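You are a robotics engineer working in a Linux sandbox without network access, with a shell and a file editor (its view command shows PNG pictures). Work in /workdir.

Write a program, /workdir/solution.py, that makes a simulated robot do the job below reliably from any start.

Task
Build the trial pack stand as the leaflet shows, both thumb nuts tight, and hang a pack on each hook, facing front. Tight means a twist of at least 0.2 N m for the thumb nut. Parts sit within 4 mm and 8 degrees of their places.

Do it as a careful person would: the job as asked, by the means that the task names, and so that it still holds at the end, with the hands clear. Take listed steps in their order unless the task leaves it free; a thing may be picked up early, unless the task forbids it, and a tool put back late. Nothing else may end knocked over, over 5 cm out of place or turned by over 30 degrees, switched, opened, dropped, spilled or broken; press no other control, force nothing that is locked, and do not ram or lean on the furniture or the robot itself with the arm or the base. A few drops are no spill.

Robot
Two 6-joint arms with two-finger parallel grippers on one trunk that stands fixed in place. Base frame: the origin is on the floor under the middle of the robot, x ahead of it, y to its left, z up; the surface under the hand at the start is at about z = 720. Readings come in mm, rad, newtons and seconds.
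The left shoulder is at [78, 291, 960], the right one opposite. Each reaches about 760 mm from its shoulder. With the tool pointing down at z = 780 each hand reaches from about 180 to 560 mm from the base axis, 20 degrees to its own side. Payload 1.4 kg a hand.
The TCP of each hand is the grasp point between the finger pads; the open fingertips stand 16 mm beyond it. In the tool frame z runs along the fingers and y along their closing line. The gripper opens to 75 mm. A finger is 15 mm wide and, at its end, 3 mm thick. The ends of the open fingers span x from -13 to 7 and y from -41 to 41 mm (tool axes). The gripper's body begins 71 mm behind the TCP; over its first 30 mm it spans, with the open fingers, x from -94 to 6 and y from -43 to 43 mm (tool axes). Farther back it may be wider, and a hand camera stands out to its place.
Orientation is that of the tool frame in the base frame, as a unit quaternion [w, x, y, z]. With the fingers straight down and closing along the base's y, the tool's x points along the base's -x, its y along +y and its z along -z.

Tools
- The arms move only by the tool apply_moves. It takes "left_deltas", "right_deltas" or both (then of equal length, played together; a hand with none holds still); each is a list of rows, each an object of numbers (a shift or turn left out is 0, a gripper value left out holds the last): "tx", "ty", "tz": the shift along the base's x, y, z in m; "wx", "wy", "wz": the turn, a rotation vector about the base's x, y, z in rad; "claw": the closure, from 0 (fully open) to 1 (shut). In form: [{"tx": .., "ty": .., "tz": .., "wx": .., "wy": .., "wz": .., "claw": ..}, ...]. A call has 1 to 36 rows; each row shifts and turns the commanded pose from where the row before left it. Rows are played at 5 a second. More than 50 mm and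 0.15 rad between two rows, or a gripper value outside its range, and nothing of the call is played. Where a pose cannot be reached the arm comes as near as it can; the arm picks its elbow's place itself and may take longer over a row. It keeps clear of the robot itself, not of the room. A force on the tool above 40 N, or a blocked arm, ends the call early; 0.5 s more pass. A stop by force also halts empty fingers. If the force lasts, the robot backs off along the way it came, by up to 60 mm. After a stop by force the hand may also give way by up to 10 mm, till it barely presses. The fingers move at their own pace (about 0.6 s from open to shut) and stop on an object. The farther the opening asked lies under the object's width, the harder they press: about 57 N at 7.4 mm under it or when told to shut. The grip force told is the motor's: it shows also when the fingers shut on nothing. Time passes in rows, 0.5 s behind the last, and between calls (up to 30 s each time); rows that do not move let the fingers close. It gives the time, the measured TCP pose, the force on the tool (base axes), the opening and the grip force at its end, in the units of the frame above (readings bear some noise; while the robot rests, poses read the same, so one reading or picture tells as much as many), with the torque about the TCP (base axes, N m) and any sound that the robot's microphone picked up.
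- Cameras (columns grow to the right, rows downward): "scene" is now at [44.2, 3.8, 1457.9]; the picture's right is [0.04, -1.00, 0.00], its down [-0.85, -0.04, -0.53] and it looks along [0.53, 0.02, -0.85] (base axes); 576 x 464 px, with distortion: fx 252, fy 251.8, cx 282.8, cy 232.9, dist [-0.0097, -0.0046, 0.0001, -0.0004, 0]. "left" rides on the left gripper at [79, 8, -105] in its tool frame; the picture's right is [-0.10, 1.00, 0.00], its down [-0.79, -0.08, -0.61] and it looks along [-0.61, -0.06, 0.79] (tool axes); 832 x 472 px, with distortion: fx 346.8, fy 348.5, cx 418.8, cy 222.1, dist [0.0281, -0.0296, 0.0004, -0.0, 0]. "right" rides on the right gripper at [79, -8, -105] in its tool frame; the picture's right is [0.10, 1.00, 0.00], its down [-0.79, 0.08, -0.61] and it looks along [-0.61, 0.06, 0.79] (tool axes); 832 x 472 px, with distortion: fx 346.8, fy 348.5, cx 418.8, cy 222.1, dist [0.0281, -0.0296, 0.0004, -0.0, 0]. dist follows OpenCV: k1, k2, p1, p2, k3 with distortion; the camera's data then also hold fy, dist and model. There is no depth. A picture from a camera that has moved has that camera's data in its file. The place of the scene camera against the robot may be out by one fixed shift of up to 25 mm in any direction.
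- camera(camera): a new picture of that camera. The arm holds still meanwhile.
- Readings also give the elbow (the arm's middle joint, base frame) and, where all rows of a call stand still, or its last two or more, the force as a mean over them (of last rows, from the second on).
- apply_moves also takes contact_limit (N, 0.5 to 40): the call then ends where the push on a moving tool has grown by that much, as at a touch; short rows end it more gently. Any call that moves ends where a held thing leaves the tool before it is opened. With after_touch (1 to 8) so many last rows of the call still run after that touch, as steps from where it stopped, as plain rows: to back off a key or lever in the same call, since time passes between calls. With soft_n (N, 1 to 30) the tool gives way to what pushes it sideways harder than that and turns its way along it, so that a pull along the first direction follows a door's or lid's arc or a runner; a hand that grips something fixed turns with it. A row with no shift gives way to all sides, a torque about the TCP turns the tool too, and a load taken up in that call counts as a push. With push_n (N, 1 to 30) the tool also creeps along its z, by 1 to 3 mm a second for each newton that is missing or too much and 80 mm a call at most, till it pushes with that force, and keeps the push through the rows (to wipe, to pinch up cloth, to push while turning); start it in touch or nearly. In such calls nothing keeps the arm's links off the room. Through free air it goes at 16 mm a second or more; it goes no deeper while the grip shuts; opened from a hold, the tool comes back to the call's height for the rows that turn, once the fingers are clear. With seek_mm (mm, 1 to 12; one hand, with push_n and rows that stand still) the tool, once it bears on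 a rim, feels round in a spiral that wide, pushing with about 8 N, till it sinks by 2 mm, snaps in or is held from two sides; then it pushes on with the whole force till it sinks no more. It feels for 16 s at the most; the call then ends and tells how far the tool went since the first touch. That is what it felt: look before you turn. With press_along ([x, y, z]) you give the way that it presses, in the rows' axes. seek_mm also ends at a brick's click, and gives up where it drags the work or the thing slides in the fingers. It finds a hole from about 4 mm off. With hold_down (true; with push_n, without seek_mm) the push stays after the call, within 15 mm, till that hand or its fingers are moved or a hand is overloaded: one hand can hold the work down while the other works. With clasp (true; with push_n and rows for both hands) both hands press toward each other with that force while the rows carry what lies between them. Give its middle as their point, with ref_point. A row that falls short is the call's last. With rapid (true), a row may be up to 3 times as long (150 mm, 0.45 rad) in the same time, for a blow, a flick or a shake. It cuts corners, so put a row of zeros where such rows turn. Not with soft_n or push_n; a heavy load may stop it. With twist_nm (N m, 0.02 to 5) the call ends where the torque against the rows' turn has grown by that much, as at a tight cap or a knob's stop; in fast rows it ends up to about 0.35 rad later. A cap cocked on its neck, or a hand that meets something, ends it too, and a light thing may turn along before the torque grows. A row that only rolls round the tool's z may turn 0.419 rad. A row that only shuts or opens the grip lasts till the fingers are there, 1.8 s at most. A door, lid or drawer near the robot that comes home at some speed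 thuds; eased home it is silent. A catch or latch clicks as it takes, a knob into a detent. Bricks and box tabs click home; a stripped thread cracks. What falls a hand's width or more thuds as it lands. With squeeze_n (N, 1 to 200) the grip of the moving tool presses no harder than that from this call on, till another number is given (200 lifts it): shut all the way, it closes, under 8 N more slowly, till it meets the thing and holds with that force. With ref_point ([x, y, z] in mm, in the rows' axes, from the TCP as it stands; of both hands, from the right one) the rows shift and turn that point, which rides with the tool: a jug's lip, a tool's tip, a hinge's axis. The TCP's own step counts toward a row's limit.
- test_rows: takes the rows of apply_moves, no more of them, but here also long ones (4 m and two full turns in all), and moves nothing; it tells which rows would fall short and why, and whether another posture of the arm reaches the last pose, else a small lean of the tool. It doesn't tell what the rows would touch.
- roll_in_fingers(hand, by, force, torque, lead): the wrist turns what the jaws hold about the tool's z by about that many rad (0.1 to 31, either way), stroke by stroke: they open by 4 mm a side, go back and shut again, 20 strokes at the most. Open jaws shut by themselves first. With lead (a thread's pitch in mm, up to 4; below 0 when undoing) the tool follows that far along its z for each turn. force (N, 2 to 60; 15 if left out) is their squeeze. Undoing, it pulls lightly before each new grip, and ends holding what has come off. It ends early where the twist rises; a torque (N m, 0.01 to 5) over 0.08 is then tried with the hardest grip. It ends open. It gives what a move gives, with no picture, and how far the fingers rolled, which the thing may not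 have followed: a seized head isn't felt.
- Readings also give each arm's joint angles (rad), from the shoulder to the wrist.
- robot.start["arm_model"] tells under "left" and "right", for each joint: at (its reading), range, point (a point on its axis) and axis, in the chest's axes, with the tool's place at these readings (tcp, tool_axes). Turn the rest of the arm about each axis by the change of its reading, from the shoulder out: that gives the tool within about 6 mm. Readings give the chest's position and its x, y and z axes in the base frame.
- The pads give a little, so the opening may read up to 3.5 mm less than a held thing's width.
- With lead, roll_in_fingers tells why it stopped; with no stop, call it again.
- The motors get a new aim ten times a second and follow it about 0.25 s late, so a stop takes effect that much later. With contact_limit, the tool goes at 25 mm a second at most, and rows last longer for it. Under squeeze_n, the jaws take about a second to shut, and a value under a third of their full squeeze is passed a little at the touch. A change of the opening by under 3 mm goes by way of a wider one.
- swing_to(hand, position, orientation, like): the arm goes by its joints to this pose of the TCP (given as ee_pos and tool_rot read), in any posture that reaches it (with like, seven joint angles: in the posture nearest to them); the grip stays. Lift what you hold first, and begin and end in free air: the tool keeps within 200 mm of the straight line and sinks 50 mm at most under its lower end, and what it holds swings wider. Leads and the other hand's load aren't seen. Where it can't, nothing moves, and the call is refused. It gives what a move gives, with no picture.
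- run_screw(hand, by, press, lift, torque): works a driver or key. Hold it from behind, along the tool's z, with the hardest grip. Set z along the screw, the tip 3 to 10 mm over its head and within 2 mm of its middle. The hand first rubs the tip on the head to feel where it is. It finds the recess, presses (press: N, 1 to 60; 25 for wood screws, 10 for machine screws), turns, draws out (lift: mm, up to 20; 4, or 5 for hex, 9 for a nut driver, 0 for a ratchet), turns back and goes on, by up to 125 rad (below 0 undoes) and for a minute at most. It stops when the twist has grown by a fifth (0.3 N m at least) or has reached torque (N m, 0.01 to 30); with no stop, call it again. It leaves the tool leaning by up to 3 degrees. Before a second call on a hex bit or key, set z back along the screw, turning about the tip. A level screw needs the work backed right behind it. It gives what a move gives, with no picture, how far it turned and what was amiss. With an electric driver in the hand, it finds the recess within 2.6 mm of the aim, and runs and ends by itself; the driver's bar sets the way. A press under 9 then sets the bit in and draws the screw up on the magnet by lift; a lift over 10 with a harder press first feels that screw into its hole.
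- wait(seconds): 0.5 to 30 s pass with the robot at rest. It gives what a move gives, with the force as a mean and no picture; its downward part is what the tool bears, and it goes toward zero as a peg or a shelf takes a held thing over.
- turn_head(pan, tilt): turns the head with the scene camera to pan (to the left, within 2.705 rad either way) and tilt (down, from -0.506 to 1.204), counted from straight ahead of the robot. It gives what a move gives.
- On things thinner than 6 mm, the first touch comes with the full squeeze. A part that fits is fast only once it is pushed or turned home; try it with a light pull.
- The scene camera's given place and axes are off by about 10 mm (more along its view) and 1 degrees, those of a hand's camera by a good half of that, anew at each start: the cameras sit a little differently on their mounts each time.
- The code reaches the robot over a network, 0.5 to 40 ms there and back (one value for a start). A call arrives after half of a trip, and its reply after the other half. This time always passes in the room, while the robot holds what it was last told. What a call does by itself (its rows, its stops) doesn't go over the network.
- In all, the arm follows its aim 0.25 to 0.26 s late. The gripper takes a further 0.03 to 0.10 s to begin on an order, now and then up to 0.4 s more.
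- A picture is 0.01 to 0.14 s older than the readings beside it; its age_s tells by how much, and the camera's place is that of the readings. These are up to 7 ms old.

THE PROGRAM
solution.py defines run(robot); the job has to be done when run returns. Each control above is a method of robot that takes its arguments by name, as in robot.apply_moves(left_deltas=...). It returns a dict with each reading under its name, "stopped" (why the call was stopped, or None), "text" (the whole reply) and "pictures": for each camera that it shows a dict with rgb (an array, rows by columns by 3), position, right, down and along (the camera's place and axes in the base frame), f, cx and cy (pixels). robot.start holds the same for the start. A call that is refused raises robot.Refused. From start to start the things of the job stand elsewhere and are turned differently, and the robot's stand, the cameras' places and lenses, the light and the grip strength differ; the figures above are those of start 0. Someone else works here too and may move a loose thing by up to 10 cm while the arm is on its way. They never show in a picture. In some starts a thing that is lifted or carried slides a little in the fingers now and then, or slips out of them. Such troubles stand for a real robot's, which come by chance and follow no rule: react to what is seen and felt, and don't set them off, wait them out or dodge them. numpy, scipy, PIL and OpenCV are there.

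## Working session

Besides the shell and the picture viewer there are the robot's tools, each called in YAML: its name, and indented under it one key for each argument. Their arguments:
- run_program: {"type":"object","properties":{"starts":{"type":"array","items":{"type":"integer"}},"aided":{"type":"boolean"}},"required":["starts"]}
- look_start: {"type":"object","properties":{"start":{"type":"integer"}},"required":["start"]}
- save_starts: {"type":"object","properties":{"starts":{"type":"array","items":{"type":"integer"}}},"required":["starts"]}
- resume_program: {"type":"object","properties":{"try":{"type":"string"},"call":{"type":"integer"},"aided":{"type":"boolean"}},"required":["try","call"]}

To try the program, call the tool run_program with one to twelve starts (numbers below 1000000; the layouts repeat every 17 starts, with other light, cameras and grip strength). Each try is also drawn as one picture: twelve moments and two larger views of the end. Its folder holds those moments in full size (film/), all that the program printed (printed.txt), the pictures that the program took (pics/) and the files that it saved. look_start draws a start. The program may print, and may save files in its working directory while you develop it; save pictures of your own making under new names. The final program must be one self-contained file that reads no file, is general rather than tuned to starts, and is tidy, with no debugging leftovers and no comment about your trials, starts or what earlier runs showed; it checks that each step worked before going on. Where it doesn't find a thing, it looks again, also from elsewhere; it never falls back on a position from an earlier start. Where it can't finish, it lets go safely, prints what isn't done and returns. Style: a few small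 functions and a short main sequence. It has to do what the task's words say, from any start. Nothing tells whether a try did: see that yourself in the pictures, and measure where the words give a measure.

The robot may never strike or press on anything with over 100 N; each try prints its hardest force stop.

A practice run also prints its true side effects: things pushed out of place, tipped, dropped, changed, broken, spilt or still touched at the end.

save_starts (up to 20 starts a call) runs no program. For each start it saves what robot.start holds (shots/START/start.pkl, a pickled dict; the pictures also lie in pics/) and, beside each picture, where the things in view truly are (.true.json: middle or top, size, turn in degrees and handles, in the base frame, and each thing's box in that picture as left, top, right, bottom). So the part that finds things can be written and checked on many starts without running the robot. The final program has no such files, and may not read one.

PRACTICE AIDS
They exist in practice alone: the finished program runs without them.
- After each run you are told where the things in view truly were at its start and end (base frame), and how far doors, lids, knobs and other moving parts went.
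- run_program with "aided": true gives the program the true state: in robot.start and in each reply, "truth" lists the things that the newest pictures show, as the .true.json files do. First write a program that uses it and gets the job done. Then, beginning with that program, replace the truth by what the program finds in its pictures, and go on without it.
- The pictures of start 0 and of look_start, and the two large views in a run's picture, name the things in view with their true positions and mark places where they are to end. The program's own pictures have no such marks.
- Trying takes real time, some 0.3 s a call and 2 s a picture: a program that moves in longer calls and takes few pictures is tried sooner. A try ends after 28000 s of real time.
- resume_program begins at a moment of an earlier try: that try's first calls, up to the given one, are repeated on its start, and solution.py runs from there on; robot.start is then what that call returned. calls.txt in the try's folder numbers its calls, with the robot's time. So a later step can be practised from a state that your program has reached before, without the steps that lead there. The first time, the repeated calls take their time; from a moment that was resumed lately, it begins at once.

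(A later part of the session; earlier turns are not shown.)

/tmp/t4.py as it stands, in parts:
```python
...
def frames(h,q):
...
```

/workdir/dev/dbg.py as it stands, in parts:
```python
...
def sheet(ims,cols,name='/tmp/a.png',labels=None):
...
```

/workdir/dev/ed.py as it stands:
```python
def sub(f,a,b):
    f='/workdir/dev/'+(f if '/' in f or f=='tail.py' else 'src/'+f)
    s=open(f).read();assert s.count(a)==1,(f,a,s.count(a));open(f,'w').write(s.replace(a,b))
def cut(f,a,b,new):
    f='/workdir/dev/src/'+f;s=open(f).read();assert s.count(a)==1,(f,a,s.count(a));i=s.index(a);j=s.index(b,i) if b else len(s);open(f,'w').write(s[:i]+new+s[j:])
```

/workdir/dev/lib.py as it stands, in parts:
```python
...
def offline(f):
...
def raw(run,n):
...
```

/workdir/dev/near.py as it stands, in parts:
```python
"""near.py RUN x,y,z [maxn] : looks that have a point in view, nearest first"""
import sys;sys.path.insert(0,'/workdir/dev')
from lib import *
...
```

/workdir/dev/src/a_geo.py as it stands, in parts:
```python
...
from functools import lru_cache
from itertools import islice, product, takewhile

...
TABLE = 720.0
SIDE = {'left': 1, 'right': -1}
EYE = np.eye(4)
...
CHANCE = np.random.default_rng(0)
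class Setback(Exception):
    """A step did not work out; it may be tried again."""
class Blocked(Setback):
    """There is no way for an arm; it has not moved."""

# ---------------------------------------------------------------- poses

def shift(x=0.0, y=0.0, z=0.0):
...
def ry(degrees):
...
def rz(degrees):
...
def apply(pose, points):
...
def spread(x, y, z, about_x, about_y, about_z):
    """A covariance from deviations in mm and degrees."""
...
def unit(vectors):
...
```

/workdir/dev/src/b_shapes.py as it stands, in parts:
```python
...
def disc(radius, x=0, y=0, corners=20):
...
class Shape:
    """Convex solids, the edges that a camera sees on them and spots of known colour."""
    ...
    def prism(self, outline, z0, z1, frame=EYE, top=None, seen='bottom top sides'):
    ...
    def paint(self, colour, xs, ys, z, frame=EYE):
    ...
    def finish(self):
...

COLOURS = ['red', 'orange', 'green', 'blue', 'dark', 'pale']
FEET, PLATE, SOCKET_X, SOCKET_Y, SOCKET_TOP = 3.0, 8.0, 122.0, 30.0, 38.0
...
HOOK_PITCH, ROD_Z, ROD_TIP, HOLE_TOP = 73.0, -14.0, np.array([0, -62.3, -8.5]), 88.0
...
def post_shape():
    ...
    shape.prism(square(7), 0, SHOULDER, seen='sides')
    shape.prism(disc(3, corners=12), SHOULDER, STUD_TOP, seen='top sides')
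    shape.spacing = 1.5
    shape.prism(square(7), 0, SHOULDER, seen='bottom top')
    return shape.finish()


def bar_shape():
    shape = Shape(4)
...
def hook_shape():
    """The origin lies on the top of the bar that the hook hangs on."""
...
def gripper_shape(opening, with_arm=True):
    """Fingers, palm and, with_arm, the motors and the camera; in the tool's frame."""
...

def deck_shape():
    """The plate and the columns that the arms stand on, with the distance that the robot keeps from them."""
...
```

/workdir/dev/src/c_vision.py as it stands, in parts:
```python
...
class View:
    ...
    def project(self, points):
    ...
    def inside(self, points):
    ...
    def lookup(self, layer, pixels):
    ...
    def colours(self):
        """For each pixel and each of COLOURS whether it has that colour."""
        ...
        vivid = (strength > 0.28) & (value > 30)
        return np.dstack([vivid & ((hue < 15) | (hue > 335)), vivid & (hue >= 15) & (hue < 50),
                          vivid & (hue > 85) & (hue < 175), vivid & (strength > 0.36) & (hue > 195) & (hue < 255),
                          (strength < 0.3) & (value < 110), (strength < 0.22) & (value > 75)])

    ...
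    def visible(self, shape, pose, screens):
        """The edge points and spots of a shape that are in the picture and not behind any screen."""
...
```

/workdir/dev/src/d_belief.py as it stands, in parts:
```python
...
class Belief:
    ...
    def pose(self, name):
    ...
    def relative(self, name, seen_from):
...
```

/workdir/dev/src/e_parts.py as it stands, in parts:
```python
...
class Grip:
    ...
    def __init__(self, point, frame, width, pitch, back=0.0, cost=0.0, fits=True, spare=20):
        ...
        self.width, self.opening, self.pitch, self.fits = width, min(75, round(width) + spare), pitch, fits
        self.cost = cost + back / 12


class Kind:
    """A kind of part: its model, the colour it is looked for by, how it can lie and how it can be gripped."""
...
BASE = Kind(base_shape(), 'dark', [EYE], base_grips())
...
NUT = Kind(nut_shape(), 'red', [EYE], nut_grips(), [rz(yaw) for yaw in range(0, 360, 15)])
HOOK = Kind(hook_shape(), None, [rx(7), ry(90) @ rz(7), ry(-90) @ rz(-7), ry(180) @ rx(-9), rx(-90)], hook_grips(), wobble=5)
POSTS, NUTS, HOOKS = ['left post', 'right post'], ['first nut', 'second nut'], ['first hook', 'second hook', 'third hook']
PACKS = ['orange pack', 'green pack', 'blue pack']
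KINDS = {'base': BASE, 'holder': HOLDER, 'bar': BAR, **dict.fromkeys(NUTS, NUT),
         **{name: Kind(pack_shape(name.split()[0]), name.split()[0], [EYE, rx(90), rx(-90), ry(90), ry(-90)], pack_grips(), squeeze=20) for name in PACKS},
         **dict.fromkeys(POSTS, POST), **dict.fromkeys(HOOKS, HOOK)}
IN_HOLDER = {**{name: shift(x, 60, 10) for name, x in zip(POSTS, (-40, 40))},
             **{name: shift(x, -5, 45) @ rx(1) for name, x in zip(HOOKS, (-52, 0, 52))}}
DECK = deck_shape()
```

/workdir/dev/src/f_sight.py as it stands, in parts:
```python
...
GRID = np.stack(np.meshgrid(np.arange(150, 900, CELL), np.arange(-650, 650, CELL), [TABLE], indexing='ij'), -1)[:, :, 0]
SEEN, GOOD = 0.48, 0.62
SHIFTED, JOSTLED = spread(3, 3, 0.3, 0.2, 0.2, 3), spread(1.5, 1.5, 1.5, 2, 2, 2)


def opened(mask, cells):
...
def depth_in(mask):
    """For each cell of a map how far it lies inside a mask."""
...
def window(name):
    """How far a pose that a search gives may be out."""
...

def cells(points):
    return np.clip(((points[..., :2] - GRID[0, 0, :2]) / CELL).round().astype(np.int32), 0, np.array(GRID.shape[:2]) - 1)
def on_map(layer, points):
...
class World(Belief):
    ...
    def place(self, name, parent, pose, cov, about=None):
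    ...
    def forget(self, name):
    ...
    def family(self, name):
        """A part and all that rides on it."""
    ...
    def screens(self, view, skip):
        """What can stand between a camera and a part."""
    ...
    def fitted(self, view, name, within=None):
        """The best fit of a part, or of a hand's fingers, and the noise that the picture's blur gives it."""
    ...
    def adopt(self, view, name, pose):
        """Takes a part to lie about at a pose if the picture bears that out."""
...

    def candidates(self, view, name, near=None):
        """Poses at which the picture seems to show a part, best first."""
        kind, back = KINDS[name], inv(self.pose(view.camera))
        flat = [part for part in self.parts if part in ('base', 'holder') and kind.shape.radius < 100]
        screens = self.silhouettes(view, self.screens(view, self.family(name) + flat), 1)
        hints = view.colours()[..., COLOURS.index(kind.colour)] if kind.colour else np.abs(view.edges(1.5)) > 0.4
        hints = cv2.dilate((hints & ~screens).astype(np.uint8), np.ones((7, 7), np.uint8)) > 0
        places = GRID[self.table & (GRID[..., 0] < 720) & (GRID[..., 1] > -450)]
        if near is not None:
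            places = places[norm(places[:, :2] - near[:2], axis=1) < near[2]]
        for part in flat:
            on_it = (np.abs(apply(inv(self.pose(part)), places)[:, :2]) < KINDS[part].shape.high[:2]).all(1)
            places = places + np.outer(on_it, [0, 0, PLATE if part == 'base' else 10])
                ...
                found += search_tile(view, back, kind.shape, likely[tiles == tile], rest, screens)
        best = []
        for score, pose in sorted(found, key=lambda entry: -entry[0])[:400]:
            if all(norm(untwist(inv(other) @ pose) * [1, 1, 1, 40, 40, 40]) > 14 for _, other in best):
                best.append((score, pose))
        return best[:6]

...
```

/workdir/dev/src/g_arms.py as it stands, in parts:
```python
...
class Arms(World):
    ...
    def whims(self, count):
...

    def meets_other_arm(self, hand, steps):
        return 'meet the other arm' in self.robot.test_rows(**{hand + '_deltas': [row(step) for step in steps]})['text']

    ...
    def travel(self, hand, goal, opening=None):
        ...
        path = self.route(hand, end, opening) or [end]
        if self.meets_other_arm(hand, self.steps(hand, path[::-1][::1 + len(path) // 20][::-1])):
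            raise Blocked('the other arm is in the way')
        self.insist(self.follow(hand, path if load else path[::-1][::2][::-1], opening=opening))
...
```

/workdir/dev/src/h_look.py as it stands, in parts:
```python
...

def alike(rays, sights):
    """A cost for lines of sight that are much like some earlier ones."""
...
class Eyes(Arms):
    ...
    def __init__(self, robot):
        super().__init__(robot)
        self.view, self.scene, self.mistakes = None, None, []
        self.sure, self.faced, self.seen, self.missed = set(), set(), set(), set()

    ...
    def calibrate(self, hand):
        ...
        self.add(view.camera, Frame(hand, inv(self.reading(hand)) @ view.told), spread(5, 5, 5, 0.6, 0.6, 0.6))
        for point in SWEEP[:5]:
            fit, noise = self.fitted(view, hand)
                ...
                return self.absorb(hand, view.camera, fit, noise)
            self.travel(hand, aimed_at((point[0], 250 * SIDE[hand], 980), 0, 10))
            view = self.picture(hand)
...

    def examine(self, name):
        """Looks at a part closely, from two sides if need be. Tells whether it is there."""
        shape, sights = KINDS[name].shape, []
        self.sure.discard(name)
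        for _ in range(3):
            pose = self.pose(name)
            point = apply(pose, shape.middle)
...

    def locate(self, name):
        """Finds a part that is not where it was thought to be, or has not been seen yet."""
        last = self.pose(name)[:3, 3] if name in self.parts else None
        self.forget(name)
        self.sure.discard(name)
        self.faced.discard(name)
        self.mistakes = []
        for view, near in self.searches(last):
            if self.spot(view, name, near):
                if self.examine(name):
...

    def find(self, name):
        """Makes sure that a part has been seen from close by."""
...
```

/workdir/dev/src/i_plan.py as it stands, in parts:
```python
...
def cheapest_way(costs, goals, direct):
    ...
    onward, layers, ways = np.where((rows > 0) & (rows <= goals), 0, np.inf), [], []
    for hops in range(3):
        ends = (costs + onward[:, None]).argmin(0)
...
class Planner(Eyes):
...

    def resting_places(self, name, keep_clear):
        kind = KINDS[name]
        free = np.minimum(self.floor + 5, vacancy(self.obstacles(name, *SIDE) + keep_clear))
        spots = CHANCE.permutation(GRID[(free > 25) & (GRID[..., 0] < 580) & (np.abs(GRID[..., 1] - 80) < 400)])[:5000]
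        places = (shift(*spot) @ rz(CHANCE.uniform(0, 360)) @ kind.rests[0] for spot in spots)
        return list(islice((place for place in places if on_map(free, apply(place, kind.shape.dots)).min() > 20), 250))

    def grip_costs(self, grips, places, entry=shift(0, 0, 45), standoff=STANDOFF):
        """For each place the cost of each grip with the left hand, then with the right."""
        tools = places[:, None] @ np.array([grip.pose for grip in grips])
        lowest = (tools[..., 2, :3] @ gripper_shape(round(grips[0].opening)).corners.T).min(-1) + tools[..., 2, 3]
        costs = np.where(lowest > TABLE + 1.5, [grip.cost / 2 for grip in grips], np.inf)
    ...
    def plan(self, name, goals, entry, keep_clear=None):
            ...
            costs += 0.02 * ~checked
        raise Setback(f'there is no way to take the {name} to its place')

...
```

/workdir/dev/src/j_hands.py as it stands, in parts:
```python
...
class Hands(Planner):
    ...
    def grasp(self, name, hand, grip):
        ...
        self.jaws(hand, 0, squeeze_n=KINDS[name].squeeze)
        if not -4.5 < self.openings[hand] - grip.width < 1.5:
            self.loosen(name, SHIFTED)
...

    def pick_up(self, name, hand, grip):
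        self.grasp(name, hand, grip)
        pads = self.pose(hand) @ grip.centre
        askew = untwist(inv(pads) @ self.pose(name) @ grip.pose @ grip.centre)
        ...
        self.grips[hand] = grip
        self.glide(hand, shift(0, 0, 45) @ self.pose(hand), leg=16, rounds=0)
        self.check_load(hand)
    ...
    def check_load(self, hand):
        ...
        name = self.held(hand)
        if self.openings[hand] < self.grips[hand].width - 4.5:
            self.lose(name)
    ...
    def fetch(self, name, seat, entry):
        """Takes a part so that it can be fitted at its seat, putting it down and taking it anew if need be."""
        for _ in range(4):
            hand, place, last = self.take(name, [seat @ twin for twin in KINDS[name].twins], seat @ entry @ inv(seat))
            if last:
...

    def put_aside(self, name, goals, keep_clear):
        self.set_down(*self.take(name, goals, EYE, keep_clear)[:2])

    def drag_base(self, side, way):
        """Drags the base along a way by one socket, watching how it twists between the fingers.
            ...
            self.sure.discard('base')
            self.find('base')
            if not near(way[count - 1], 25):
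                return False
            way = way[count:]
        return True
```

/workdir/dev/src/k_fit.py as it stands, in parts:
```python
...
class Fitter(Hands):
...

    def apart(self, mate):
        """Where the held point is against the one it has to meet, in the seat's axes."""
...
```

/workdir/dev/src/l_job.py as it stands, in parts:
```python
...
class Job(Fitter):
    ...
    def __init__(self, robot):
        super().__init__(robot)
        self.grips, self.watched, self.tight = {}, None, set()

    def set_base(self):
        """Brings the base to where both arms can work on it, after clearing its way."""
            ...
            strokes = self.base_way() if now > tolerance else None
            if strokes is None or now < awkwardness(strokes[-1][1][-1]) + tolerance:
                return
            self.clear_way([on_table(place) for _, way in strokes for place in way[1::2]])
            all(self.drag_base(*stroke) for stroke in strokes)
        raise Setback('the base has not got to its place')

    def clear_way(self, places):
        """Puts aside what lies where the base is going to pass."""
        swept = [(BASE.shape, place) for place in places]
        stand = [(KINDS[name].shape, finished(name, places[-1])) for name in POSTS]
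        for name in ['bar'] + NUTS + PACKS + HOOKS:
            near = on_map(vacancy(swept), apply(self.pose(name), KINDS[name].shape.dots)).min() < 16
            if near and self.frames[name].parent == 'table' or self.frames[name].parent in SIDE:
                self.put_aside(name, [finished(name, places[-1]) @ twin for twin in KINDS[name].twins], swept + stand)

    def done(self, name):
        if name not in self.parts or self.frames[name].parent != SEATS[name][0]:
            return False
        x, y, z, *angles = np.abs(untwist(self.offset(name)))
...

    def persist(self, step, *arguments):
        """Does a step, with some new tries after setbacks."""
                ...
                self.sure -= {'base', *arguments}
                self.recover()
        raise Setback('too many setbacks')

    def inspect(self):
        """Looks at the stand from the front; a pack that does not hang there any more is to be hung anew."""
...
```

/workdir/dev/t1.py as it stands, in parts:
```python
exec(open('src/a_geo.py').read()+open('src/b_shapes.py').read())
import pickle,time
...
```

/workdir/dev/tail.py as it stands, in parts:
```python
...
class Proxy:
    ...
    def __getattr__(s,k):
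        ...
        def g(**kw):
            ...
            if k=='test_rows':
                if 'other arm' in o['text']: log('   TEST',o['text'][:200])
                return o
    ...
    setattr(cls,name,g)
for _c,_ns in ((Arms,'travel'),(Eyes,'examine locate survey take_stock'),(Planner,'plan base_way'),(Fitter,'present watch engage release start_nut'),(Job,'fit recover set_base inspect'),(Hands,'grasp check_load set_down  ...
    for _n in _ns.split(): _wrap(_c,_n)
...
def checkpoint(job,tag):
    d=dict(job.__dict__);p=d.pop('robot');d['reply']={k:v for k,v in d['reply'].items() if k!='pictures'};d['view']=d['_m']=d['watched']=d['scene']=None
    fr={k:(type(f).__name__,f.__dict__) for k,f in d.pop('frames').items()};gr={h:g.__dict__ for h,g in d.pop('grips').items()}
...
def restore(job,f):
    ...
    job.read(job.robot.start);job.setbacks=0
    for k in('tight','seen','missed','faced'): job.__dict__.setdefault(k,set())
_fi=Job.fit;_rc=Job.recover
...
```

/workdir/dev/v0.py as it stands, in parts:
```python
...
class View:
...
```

```bash
cd /workdir/dev; cat dbg.py | head -40; cat > /tmp/t10.py <<'EOF'
import sys;sys.path.insert(0,'/workdir/dev')
from lib import *
ims=[]
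for R,name,n in (('046_start11','second hook',43),('046_start11','second hook',31),('046_start9','first hook',38),('046_start7','first hook',37)):
    ck=offline(sorted(glob.glob(f'/workdir/runs/{R}/ck_*'))[2])
    j=raw(R,n);j.table=ck.table;j.forget(name);v=j.view;im=np.ascontiguousarray(j.pic['rgb']).copy()
    for s,p in j.candidates(v,name,(*j.pose(v.camera)[:2,3],380)):
        j.place(name,'table',p,KINDS[name].lying);fit=j.fitted(v,name,window(name))[0]
        if fit:
            px=v.project(apply(fit.pose,HOOK.shape.points[fit.chosen]))
            for q in px: cv2.circle(im,tuple(q.round().astype(int)),1,(255,0,0),-1)
            cv2.putText(im,f'{fit.score*100:.0f}',tuple(px[0].astype(int)),0,.6,(0,0,255),2)
    ims.append(cv2.resize(im,(624,354),interpolation=3))
sheet(ims,2)
EOF
python3 /tmp/t10.py
```

```text
import pickle,time,json,glob,sys,os
np.set_printoptions(precision=1,suppress=True,linewidth=200)
TN={'stand base':['base'],'parts holder':['holder'],'crossbar':['bar'],'thumb nut':NUTS,'stand post':POSTS,'display hook':HOOKS,'vitamin d pack':PACKS[:1],'probiotic pack':PACKS[1:2],'melatonin pack':PACKS[2:]}
def truth_of(s):
    th={}
    for c in['scene','left','right']:
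        for t in json.load(open(f'/workdir/shots/{s%17}/pics/000_{c}.true.json'))['things']: th[(t['name'],tuple(t['centre']))]=t
    out={}
    for k,t in sorted(th.items(),key=lambda e:-e[0][1][1]):
        for n in TN.get(t['name'],[]):
            if n not in out: out[n]=t;break
    if 'holder' not in out:
        T=true_pose('left post',out['left post'])@inv(IN_HOLDER['left post']);out['holder']=dict(centre=list(apply(T,HOLDER.shape.middle)),yaw=out['left post']['yaw'],tilt=0)
    return out
def true_pose(n,t): return shift(*t['centre'])@rz(t['yaw'])@shift(*-KINDS[n].shape.middle)
def yaw_of(T): return np.degrees(np.arctan2(T[1,0],T[0,0]))
def overlay(w,view,names=None,scale=1,scores=None,gamma=.8,upright=True):
    im=(255*np.clip(view.image/235,0,1)**gamma).astype(np.uint8)
    if scale!=1: im=cv2.resize(im,None,fx=scale,fy=scale,interpolation=cv2.INTER_CUBIC)
    for n in (w.parts if names is None else names):
        sh=fingers_shape(round(w.openings[n],1)) if n in SIDE else KINDS[n].shape;C=inv(w.pose(view.camera))@w.pose(n)
        i=view.visible(sh,C,[] if n in SIDE else w.screens(view,[n]))[0];sc=(scores or {}).get(n,1)
        for p in (view.project(apply(C,sh.points[i]))+.5)*scale-.5: cv2.circle(im,(int(p[0]*16),int(p[1]*16)),10,(0,255,0) if sc and sc>=SEEN else (255,0,255),-1,cv2.LINE_AA,4)
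    return np.ascontiguousarray(im[::-1,::-1]) if view.size[0]==832 and upright else im
def sheet(ims,cols,name='/tmp/a.png',labels=None):
    h=max(i.shape[0] for i in ims);w=max(i.shape[1] for i in ims);W=np.zeros((h*((len(ims)+cols-1)//cols),w*cols,3),np.uint8)
    for k,i in enumerate(ims):
        W[k//cols*h:k//cols*h+i.shape[0],k%cols*w:k%cols*w+i.shape[1]]=i
        cv2.putText(W,str(labels[k] if labels else k),(k%cols*w+3,k//cols*h+14),0,.5,(255,255,0),1)
    cv2.imwrite(name,W[...,::-1])
```

View /tmp/a.png

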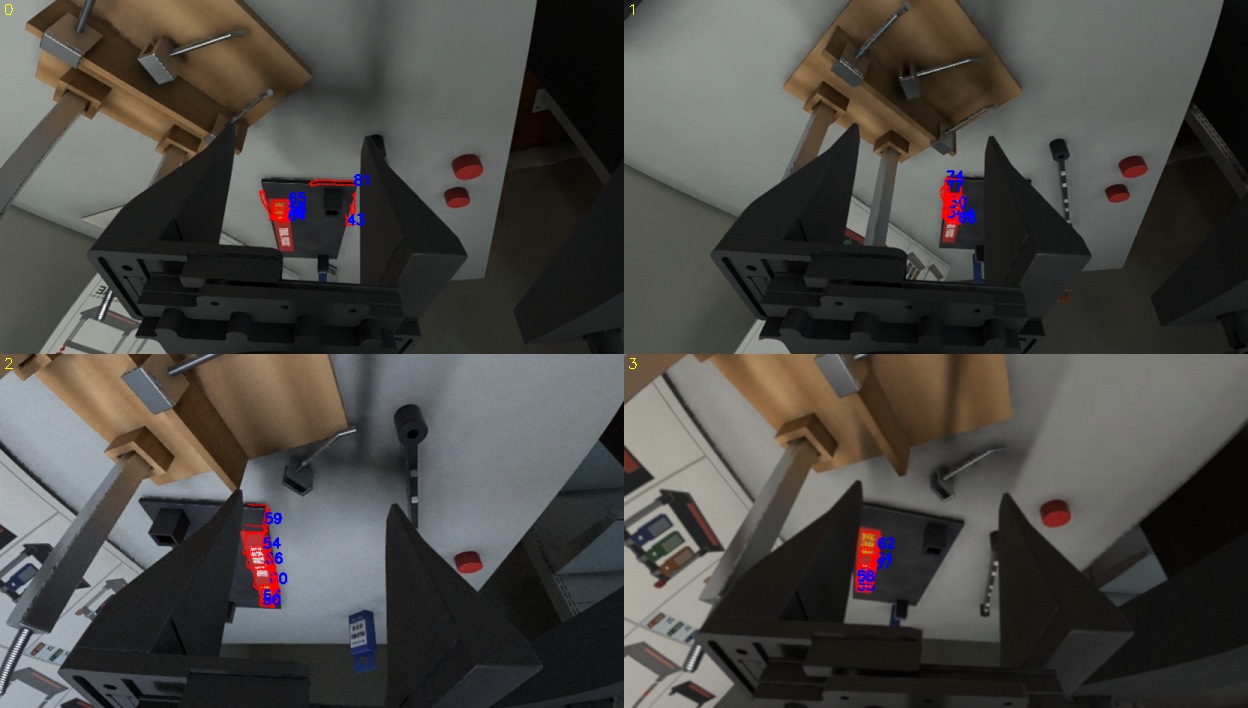

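```bash
cd /workdir/dev; cat > /tmp/e.py <<'EOF'
import sys;sys.path.insert(0,'/workdir/dev')
from ed import sub,cut
sub('b_shapes.py',"'dark', 'pale']","'dark', 'pale', 'thin']")
sub('b_shapes.py',"""seen='top sides')
    return shape.finish()


def pack_shape""","""seen='top sides')
    for roll in range(0, 360, 90):
        shape.paint('thin', [0], [-16, -25, -34, -43, -52], 2.2, shift(0, 0, ROD_Z) @ ry(roll))
    return shape.finish()


def pack_shape""")
sub('c_vision.py',"""        return np.dstack([vivid""","""        hats = [cv2.morphologyEx(value, kind, np.ones((11, 11))) for kind in (cv2.MORPH_TOPHAT, cv2.MORPH_BLACKHAT)]
        thin = cv2.dilate(np.maximum(*hats), np.ones((7, 7))) > 28
        return np.dstack([vivid""")
sub('c_vision.py',"(strength < 0.22) & (value > 75)])","(strength < 0.22) & (value > 75), thin])")
sub('e_parts.py',"Kind(hook_shape(), None,","Kind(hook_shape(), 'thin',")
f='f_sight.py'
sub(f,'''    def candidates(self, view, name, near=None):
        """Poses at which the picture seems to show a part, best first."""
''','''    def explained(self, view, name, flat):
        """Where a picture shows other things than a part; of flat ones, on which it may lie, only edges and print count."""
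        mask = self.silhouettes(view, self.screens(view, self.family(name) + flat), 1).astype(np.uint8)
        for part in flat:
            shape, pose = KINDS[part].shape, self.relative(part, view.camera)[0]
            edges, spots = view.visible(shape, pose, [])
            for points, reach in ((shape.points[edges], 4), (shape.spots[spots[shape.colours[spots] == COLOURS.index('red')]], 13)):
                for point in apply(pose, points):
                    cv2.circle(mask, view.project(point).round().astype(int), round(reach * view.focal[0] / point[2]), 1, -1)
        return mask > 0

    def candidates(self, view, name, places):
        """Poses at which the picture seems to show a part at one of some places, best first."""
''')
sub(f,"screens = self.silhouettes(view, self.screens(view, self.family(name) + flat), 1)\n        hints","screens = self.explained(view, name, flat)\n        hints")
cut(f,"        places = GRID[self.table &","        for part in flat:\n            on_it","")
EOF
python3 /tmp/e.py; cat > /tmp/t9.py <<'EOF'
import sys;sys.path.insert(0,'/workdir/dev')
from lib import *
ims=[]
for R,name,pt,ns in (('046_start11','second hook',(403,-287,740),(43,28,162,31,40,37)),('046_start9','first hook',(395,-65,731),(26,32,35,38,63,77,88)),('046_start7','first hook',(347,-83,727),(40,28,37,31,34))):
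  ck=offline(sorted(glob.glob(f'/workdir/runs/{R}/ck_*'))[2])
  for n in ns:
    j=raw(R,n);j.table=ck.table;j.forget(name);v=j.view;t=time.time();out=[];im=j.pic['rgb'].copy()
    pl=GRID[ck.table&(ck.room>0)&(norm(GRID-j.pose(v.camera)[:3,3],axis=2)<380)]
    c=j.candidates(v,name,pl);t=time.time()-t
    for s,p in c:
        j.place(name,'table',p,KINDS[name].lying);fit=j.fitted(v,name,window(name))[0]
        q=j.pose(v.camera)@fit.pose if fit else p
        e=norm(apply(q,HOOK.shape.middle)-pt);k=np.argmin([abs(r[2,:3]-p[2,:3]).sum() for r in HOOK.rests])
        out.append(f"{s*100:.0f}/{(fit.score if fit else 0)*100:.0f}"+(f'*r{k}e{e:.0f}' if e<18 else ''))
        if fit:
            px=v.project(apply(fit.pose,HOOK.shape.points[fit.chosen]))
            for q in px: cv2.circle(im,tuple(q.round().astype(int)),1,(255,0,0),-1)
    print(R[9:],n,f'{t:.1f}s',*out);ims.append(cv2.resize(im,(416,236),interpolation=3))
sheet(ims[:12],3)
EOF
python3 /tmp/t9.py
```

```text
11 43 1.1s 62/75*r0e2 55/60*r3e2 51/57*r2e7 45/48*r3e14 43/42 40/21
11 28 1.4s 62/59*r3e3 54/72*r0e3 51/53*r2e16 51/57*r2e6 50/52*r0e10 50/55*r3e11
11 162 1.6s 56/67*r0e3 52/59*r3e3 51/64 48/33 47/48 46/54*r2e4
11 31 1.1s 55/70*r0e3 54/59*r2e7 48/40*r3e16 47/40*r3e13 47/43*r0e15 45/40*r1e9
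11 40 2.0s 56/43*r0e16 54/68*r0e3 54/62*r1e5 51/43*r2e7 49/57*r3e6 48/41
11 37 1.4s 52/67*r0e3 52/37 52/62*r1e5 50/60*r3e4 49/41*r0e6 49/46*r0e8
9 26 1.4s 60/37 56/60 51/46 43/42 38/60 37/52
9 32 1.3s 37/67*r2e7 35/36 35/56*r3e9 34/34 34/48*r1e16 33/44
9 35 1.9s 51/32 50/55 50/33 50/62 49/53 48/90
9 38 1.6s 61/52 60/49 59/30 58/43 58/28 58/32
9 63 1.4s 52/34 40/77*r2e1 38/46*r0e11 37/64 36/54*r3e5 35/65
9 77 1.8s 68/52 68/51 62/51 61/58 60/41 60/39
9 88 1.4s 60/45 59/42 58/42 57/50 52/36 51/27
7 40 1.6s 66/49 63/49 63/50 60/56 60/53 59/50
7 28 1.5s 67/68*r2e4 63/39 59/43 58/78 57/76 57/66
7 37 1.4s 63/67*r2e4 60/56*r0e3 59/51*r3e6 55/49 55/55 55/49
7 31 1.6s 62/52*r0e9 60/57*r2e4 54/48*r1e15 52/45 51/43*r3e14 49/41
7 34 1.3s 61/67*r2e3 54/50*r0e8 53/42*r2e13 51/43 51/46 50/38
```

View /tmp/a.png

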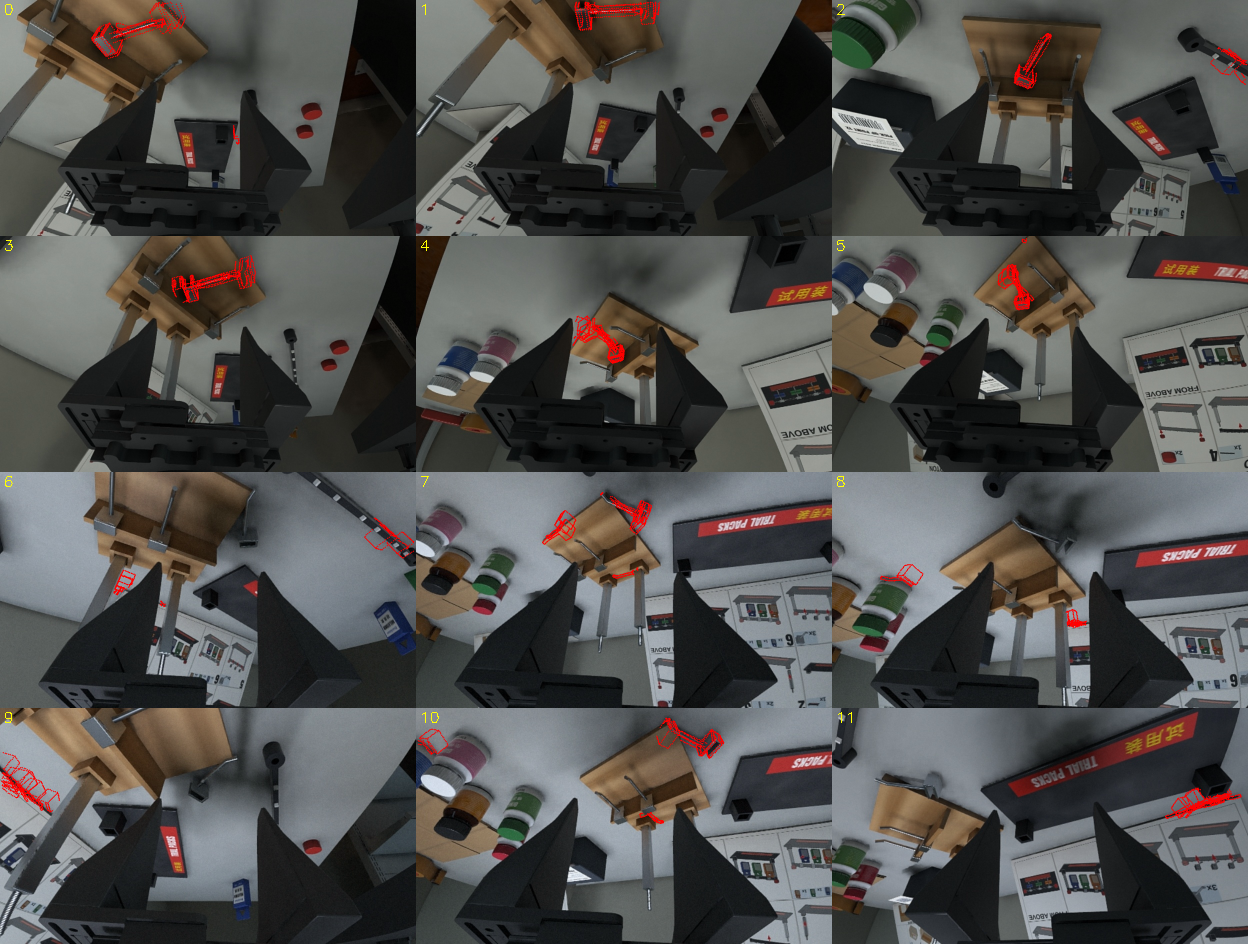

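```bash
cd /workdir/dev; cat > /tmp/e.py <<'EOF'
import sys;sys.path.insert(0,'/workdir/dev')
from ed import sub,cut
f='e_parts.py'
sub(f,"ry(90) @ rz(7), ry(-90) @ rz(-7)","ry(90) @ rz(4), ry(-90) @ rz(-4)")
sub(f,"        self.cost = cost + back / 12\n","        self.cost, self.least = cost + back / 12, width - min(4.5, 0.7 * width)\n")
f='f_sight.py'
sub(f,'''    def explained(self, view, name, flat):
        """Where a picture shows other things than a part; of flat ones, on which it may lie, only edges and print count."""
        mask = self.silhouettes(view, self.screens(view, self.family(name) + flat), 1).astype(np.uint8)
        for part in flat:
''','''    def trays(self, name):
        """The flat parts on which a part may lie."""
        return [part for part in self.parts if part in TRAYS and name not in TRAYS]

    def explained(self, view, name):
        """Where a picture shows other things than a part; of the trays only the edges and the print count."""
        mask = self.silhouettes(view, self.screens(view, self.family(name) + self.trays(name)), 1).astype(np.uint8)
        for part in self.trays(name):
''')
sub(f,"((shape.points[edges], 4),","((shape.points[edges], 3.3),")
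sub(f,'''    def candidates(self, view, name, places):
        """Poses at which the picture seems to show a part at one of some places, best first."""
        kind, back = KINDS[name], inv(self.pose(view.camera))
        flat = [part for part in self.parts if part in ('base', 'holder') and kind.shape.radius < 100]
        screens = self.explained(view, name, flat)
''','''    def in_range(self, view):
        """A map of the places that are near enough for a camera to make out a part."""
        return (norm(GRID - self.pose(view.camera)[:3, 3], axis=2) < 400) | (view.camera == 'scene')

    def in_sight(self, view, name):
        """A map of the places at which a picture would show a part."""
        points = apply(inv(self.pose(view.camera)), GRID)
        return self.in_range(view) & view.inside(points) & ~view.lookup(self.explained(view, name), view.project(points))

    def odds(self, name, last=None):
        """A map of how likely a part is to lie at each place, given where it was last."""
        odds = self.table & (GRID[..., 0] > 170) & (GRID[..., 0] < 720) & (GRID[..., 1] > -450)
        if name in HOOKS + POSTS:
            odds &= (depth_in(1 - opened(self.floor == 0, 9)) > 20) | (GRID[..., 0] < 290)
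        return odds * (1.0 if last is None else 0.1 + 0.9 * around(last, 150))

    def candidates(self, view, name, odds):
        """Poses at which the picture seems to show a part, each with a score, best first."""
        kind, back = KINDS[name], inv(self.pose(view.camera))
        screens, places = self.explained(view, name), GRID[(odds > 0) & self.in_range(view)]
''')
sub(f,'''        for part in flat:
            on_it = (np.abs(apply(inv(self.pose(part)), places)[:, :2]) < KINDS[part].shape.high[:2]).all(1)
            places = places + np.outer(on_it, [0, 0, PLATE if part == 'base' else 10])
''','''        for part in self.trays(name):
            on_it = (np.abs(apply(inv(self.pose(part)), places)[:, :2]) < KINDS[part].shape.high[:2]).all(1)
            places = places + np.outer(on_it, [0, 0, TRAYS[part]])
''')
sub(f,'''        best = []
        for score, pose in sorted(found, key=lambda entry: -entry[0])[:400]:
''','''        found, best = [(score * on_map(odds, pose[:3, 3]) ** 0.15, pose) for score, pose in found], []
        for score, pose in sorted(found, key=lambda entry: -entry[0])[:400]:
''')
sub(f,"return best[:6]","return best[:8]")
sub(f,"SEEN, GOOD = 0.48, 0.62\n","SEEN, GOOD = 0.48, 0.62\nTRAYS = {'base': PLATE, 'holder': 10.0}\n")
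sub(f,"def cells(points):",'''def around(point, radius):
    """A map that falls off from one at a point."""
    return np.exp(-((GRID[..., :2] - point[:2]) ** 2).sum(2) / radius ** 2)


def cells(points):''')
f='h_look.py'
cut(f,"SWEEP = ","def alike","\n")
sub(f,"""        self.view, self.scene, self.mistakes = None, None, []
""","""        self.view = self.scene = None
""")
sub(f,"for point in SWEEP[:5]:","for ahead in (330, 250, 420, 480, 290):")
sub(f,"aimed_at((point[0], 250 * SIDE[hand], 980), 0, 10)","aimed_at((ahead, 250 * SIDE[hand], 980), 0, 10)")
cut(f,"    def examine(self, name):","    def find(self, name):",'''    def come_close(self, name, sights):
        """Looks at a part from close by and unlike the earlier lines of sight, to which it adds. Gives what is seen, or None."""
        shape, pose = KINDS[name].shape, self.pose(name)
        point, face = apply(pose, shape.middle), pose[:3, 1] * (name in PACKS)
        dislike = lambda rays: 2 * abs(rays[:, 2] + 0.75) - 3 * abs(rays @ face) + alike(rays, sights)
        for hand in self.free_hands(point):
            self.park(OTHER[hand])
            seen = self.peer(hand, point, dislike, backs=(150, 210) if shape.radius > 100 else (90, 150, 220))
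            if seen is not None:
                sights.append(unit(point - self.pose(hand + ' camera')[:3, 3]))
                return seen

    def examine(self, name, sights=()):
        """Looks at a part closely, from several sides if need be. Tells whether it is there."""
        sights = list(sights)
        self.sure.discard(name)
        for attempt in range(3):
            seen = self.come_close(name, sights)
            if seen is None or name in self.sure and not self.unread(name) or name not in seen and attempt:
                break
        return name in self.sure

    def spot(self, view, name, odds=None):
        """Takes a part to be where a picture shows it best."""
        found = [(0, None)]
        self.forget(name)
        for score, pose in self.candidates(view, name, self.odds(name) if odds is None else odds):
            self.place(name, 'table', pose, KINDS[name].lying)
            fit = self.fitted(view, name, window(name))[0]
            found += [(fit.score * np.sqrt(score), pose)] if fit and fit.score >= SEEN else []
        self.forget(name)
        return len(found) > 1 and self.adopt(view, name, max(found, key=lambda entry: entry[0])[1])

    def searches(self, name, odds, head_turn):
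        """Pictures to search in: from the head, and from the hands wherever the odds are best and nobody has looked."""
        for turn_ in range(12):
            if turn_ == head_turn:
                self.park(*SIDE)
                views = [self.picture('scene')] * (0 if name in HOOKS else 2)
            else:
                point = GRID.reshape(-1, 3)[cv2.GaussianBlur(odds, (0, 0), 6).argmax()]
                odds = odds * (1 - 0.7 * around(point, 70))
                hand = self.free_hands(point)[0]
                self.park(OTHER[hand])
                views = [] if self.peer(hand, point, backs=(150, 200, 250)) is None else [self.view]
            for view in views:
                odds = odds * np.where(self.in_sight(view, name), 0.25, 1)
                yield view

    def locate(self, name):
        """Finds a part that is not where it was thought to be, or has not been seen yet."""
        known = name in self.parts
        odds = self.odds(name, self.pose(name)[:3, 3] if known else None)
        self.forget(name)
        self.sure.discard(name)
        self.faced.discard(name)
        for view in self.searches(name, odds, head_turn=int(known)):
            if self.spot(view, name, odds):
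                there, sights = around(apply(self.pose(name), KINDS[name].shape.middle), 30), []
                close = self.come_close(name, sights) is not None
                if close and (name in TRAYS or self.spot(self.view, name, 1.0 * (there > 0.1))) and self.examine(name, sights):
                    return
                odds = odds * (1 - 0.999 * (there > 0.5))
                self.forget(name)
        raise Setback(f'the {name} cannot be found')

''')
f='g_arms.py'
sub(f,'''    def meets_other_arm(self, hand, steps):
        return 'meet the other arm' in''','''    def meets_robot(self, hand, steps):
        return 'would meet' in''')
sub(f,'''        if self.meets_other_arm(hand, self.steps(hand, path[::-1][::1 + len(path) // 20][::-1])):
            raise Blocked('the other arm is in the way')''','''        if self.meets_robot(hand, self.steps(hand, path[::-1][::1 + len(path) // 20][::-1])):
            raise Blocked('the robot is in its own way')''')
sub('k_fit.py',"self.meets_other_arm","self.meets_robot")
sub('a_geo.py','''# ---------------------------------------------------------------- poses''','''class Hemmed(Setback):
    """A part cannot be taken where it lies."""

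    def __init__(self, name):
        super().__init__(f'there is no way to take the {name} to its place')
        self.name = name


# ---------------------------------------------------------------- poses''')
f='i_plan.py'
sub(f,"raise Setback(f'there is no way to take the {name} to its place')","raise Hemmed(name)")
sub(f,"for hops in range(3):","for hops in range(4):")
cut(f,"    def resting_places","    def grip_costs",'''    def resting_places(self, name, keep_clear):
        """Free places for a part: upright, and in its other ways of lying too if it is not upright now."""
        kind = KINDS[name]
        rests = kind.rests[:1] if self.pose(name)[2, 2] > 0.8 else kind.rests[:1] + kind.rests
        free = np.minimum(self.floor + 5, vacancy(self.obstacles(name, *SIDE) + keep_clear))
        spots = CHANCE.permutation(GRID[(free > 25) & (GRID[..., 0] < 580) & (np.abs(GRID[..., 1] - 80) < 400)])[:5000]
        places = (shift(*spot) @ rz(CHANCE.uniform(0, 360)) @ rest for spot, rest in zip(spots, cycle(rests)))
        roomy = (place for place in places if on_map(free, apply(place, kind.shape.dots)).min() > 20)
        return list(islice(roomy, 200 + 50 * len(rests)))

''')
sub('a_geo.py',"import islice,","import cycle, islice,")
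sub(f,"lowest = (tools[..., 2, :3] @ gripper_shape(round(grips[0].opening)).corners.T).min(-1) + tools[..., 2, 3]",
"lowest = (tools[..., 2, :3] @ gripper_shape(grips[0].opening).corners.T).min(-1) + tools[..., 2, 3]")
f='j_hands.py'
sub(f,"if not -4.5 < self.openings[hand] - grip.width < 1.5:","if not grip.least < self.openings[hand] < grip.width + 1.5:")
sub(f,"self.grips[hand].width - 4.5:","self.grips[hand].least:")
sub(f,'''        self.sure.discard(name)
        self.faced.discard(name)
''','''        self.sure -= {part for part in self.parts if norm((self.pose(part) - self.pose(name))[:2, 3]) < 120}
        self.faced.discard(name)
''')
sub(f,'''    def pick_up(self, name, hand, grip):
''','''    def pick_up(self, name, hand, grip):
        lift = self.way_out(name)
''')
sub(f,"self.glide(hand, shift(0, 0, 45) @ self.pose(hand), leg=16, rounds=0)","self.glide(hand, shift(*lift) @ self.pose(hand), leg=16, rounds=0)")
sub(f,'''    def pick_up(self''','''    def way_out(self, name):
        """How a part is lifted: straight up, or off the rod if it hangs on one."""
        return self.pose(name)[:3, :3] @ ENTRIES[name][:3, 3] if self.frames[name].parent in HOOKS else (0, 0, 45)

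    def pick_up(self''')
sub(f,"        for _ in range(4):\n            hand, place, last","        for _ in range(6):\n            hand, place, last")
sub(f,'''    def drag_base(''','''    def make_room(self, name):
        """Puts aside a loose part that lies near one that cannot be taken."""
        middle = apply(self.pose(name), KINDS[name].shape.middle)
        near = {part: norm(apply(self.pose(part), KINDS[part].shape.dots) - middle, axis=1).min() + 40 * self.whims(1)[0]
                for part in self.parts if self.frames[part].parent in ('table', 'holder') and part not in (name, *TRAYS, *POSTS)}
        if near and not any(map(self.held, SIDE)):
            part = min(near, key=near.get)
            self.put_aside(part, [(ELBOW_ROOM, shift(*middle[:2], TABLE))])

    def drag_base(''')
sub(f,'''    def put_aside(self, name, goals, keep_clear):
        self.set_down(*self.take(name, goals, EYE, keep_clear)[:2])
''','''    def put_aside(self, name, keep_clear):
        """Moves a part to a free place from which it can go to its seat later."""
        goals = [finished(name, self.base_goal) @ twin for twin in KINDS[name].twins]
        self.set_down(*self.take(name, goals, EYE, keep_clear + self.reserved)[:2])
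''')
sub('b_shapes.py',"def deck_shape():",'''def elbow_room_shape():
    """The room that a hand needs around a part."""
    shape = Shape(30)
    shape.prism(disc(120, corners=8), 0, 5, seen='')
    return shape.finish()


def deck_shape():''')
sub('e_parts.py',"DECK = deck_shape()","DECK, ELBOW_ROOM = deck_shape(), elbow_room_shape()")
f='l_job.py'
sub(f,"""        self.grips, self.watched, self.tight = {}, None, set()
""","""        self.grips, self.watched, self.tight = {}, None, set()
        self.base_goal, self.reserved = None, []
""")
sub(f,'''            if strokes is None or now < awkwardness(strokes[-1][1][-1]) + tolerance:
                return
''','''            if strokes is None or now < awkwardness(strokes[-1][1][-1]) + tolerance:
                self.base_goal, self.reserved = self.pose('base'), []
                return
''')
cut(f,"    def clear_way","    def done",'''    def clear_way(self, places):
        """Puts aside what lies where the base is going to pass, or where the stand would hem it in."""
        self.base_goal = places[-1]
        swept = [(BASE.shape, place) for place in places]
        stand = [(KINDS[name].shape, finished(name, places[-1])) for name in POSTS + ['bar']]
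        self.reserved, room = swept + stand, np.minimum(vacancy(swept) - 16, vacancy(stand) - 60)
        for name in ['bar'] + HOOKS + NUTS + PACKS:
            near = on_map(room, apply(self.pose(name), KINDS[name].shape.dots)).min() < 0
            if near and self.frames[name].parent == 'table' or self.frames[name].parent in SIDE:
                self.put_aside(name, [])

''')
sub(f,'''        self.find('base')
        if not self.done(name):
            getattr''','''        self.find('base')
        if name not in map(self.held, SIDE):
            self.find(name)
        if not self.done(name):
            getattr''')
sub(f,'''                self.recover()
        raise''','''                self.recover()
                if isinstance(setback, Hemmed) and self.setbacks:
                    self.attempt(self.make_room, setback.name)
        raise''')
sub(f,'''    def persist(self''','''    def attempt(self, step, *arguments):
        """Does a step that the job may get on without."""
        try:
            step(*arguments)
        except (Setback, self.robot.Refused):
            self.recover()

    def persist(self''')
sub('k_fit.py','''    def apart(self, mate):''','''    def locate(self, name):
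        """A part that got lost over its seat may be in it after all."""
        if name in SEATS and name in self.parts and norm(self.offset(name)[:2, 3]) < 30:
            self.place(name, SEATS[name][0], self.seat(name), spread(1.5, 4 if name in PACKS else 1.5, 3, 2, 2, 2), self.seat(name))
            if self.examine(name):
                return
        super().locate(name)

    def apart(self, mate):''')
EOF
python3 /tmp/e.py; sed -i "s/if 'other arm' in o\['text'\]/if 'would meet' in o['text']/" tail.py; sed -i "s/for k in('tight','seen','missed','faced'): job.__dict__.setdefault(k,set())/for k in('tight','seen','missed','faced'): job.__dict__.setdefault(k,set())\n    job.reserved=[];job.base_goal=job.base_goal if job.base_goal is not None else job.pose('base') if 'base' in job.frames else None/; s/d\['view'\]=d\['_m'\]/d['reserved']=[];d['view']=d['_m']/; s/put_aside drag_base/put_aside make_room drag_base/" tail.py; grep -n "reserved" tail.py | cut -c1-120
cat > /tmp/t9.py <<'EOF'
import sys;sys.path.insert(0,'/workdir/dev')
from lib import *
for R,name,pt,ns in (('046_start11','second hook',(403,-287,740),(43,28,162,31,40,37)),('046_start9','first hook',(395,-65,731),(26,32,35,38,63,77,88)),('046_start7','first hook',(347,-83,727),(40,28,37,31,34)),('046_start10','green pack',(184,240,767),(299,128,302,310,277,184,82))):
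  ck=offline(sorted(glob.glob(f'/workdir/runs/{R}/ck_*'))[2]);out=[]
  for n in ns:
    j=raw(R,n);j.table,j.floor=ck.table,ck.floor;v=j.view
    ok=j.spot(v,name,j.odds(name,(j.pose('holder')@IN_HOLDER[name])[:3,3] if name in HOOKS else None))
    out.append(f"{n}:"+(f"e{norm(apply(j.pose(name),KINDS[name].shape.middle)-pt):.0f}r{np.argmin([abs(r[2,:3]-j.pose(name)[2,:3]).sum() for r in KINDS[name].rests])}" if ok else '-'))
  print(R[9:],*out)
EOF
time python3 /tmp/t9.py
```

```text
70:    d=dict(job.__dict__);p=d.pop('robot');d['reply']={k:v for k,v in d['reply'].items() if k!='pictures'};d['reserved
79:    job.reserved=[];job.base_goal=job.base_goal if job.base_goal is not None else job.pose('base') if 'base' in job.f
11 43:e2r0 28:e3r0 162:e3r0 31:e3r0 40:e3r0 37:e3r0
9 26:e275r0 32:e4r2 35:e245r3 38:e257r1 63:e1r2 77:e135r1 88:e10r1
7 40:e218r4 28:e213r2 37:e4r2 31:e4r2 34:e3r2
10 299:e1r0 128:e3r0 302:- 310:- 277:e2r0 184:e1r0 82:e1r0
real	1m30.960s
user	1m32.559s
sys	0m0.211s
```

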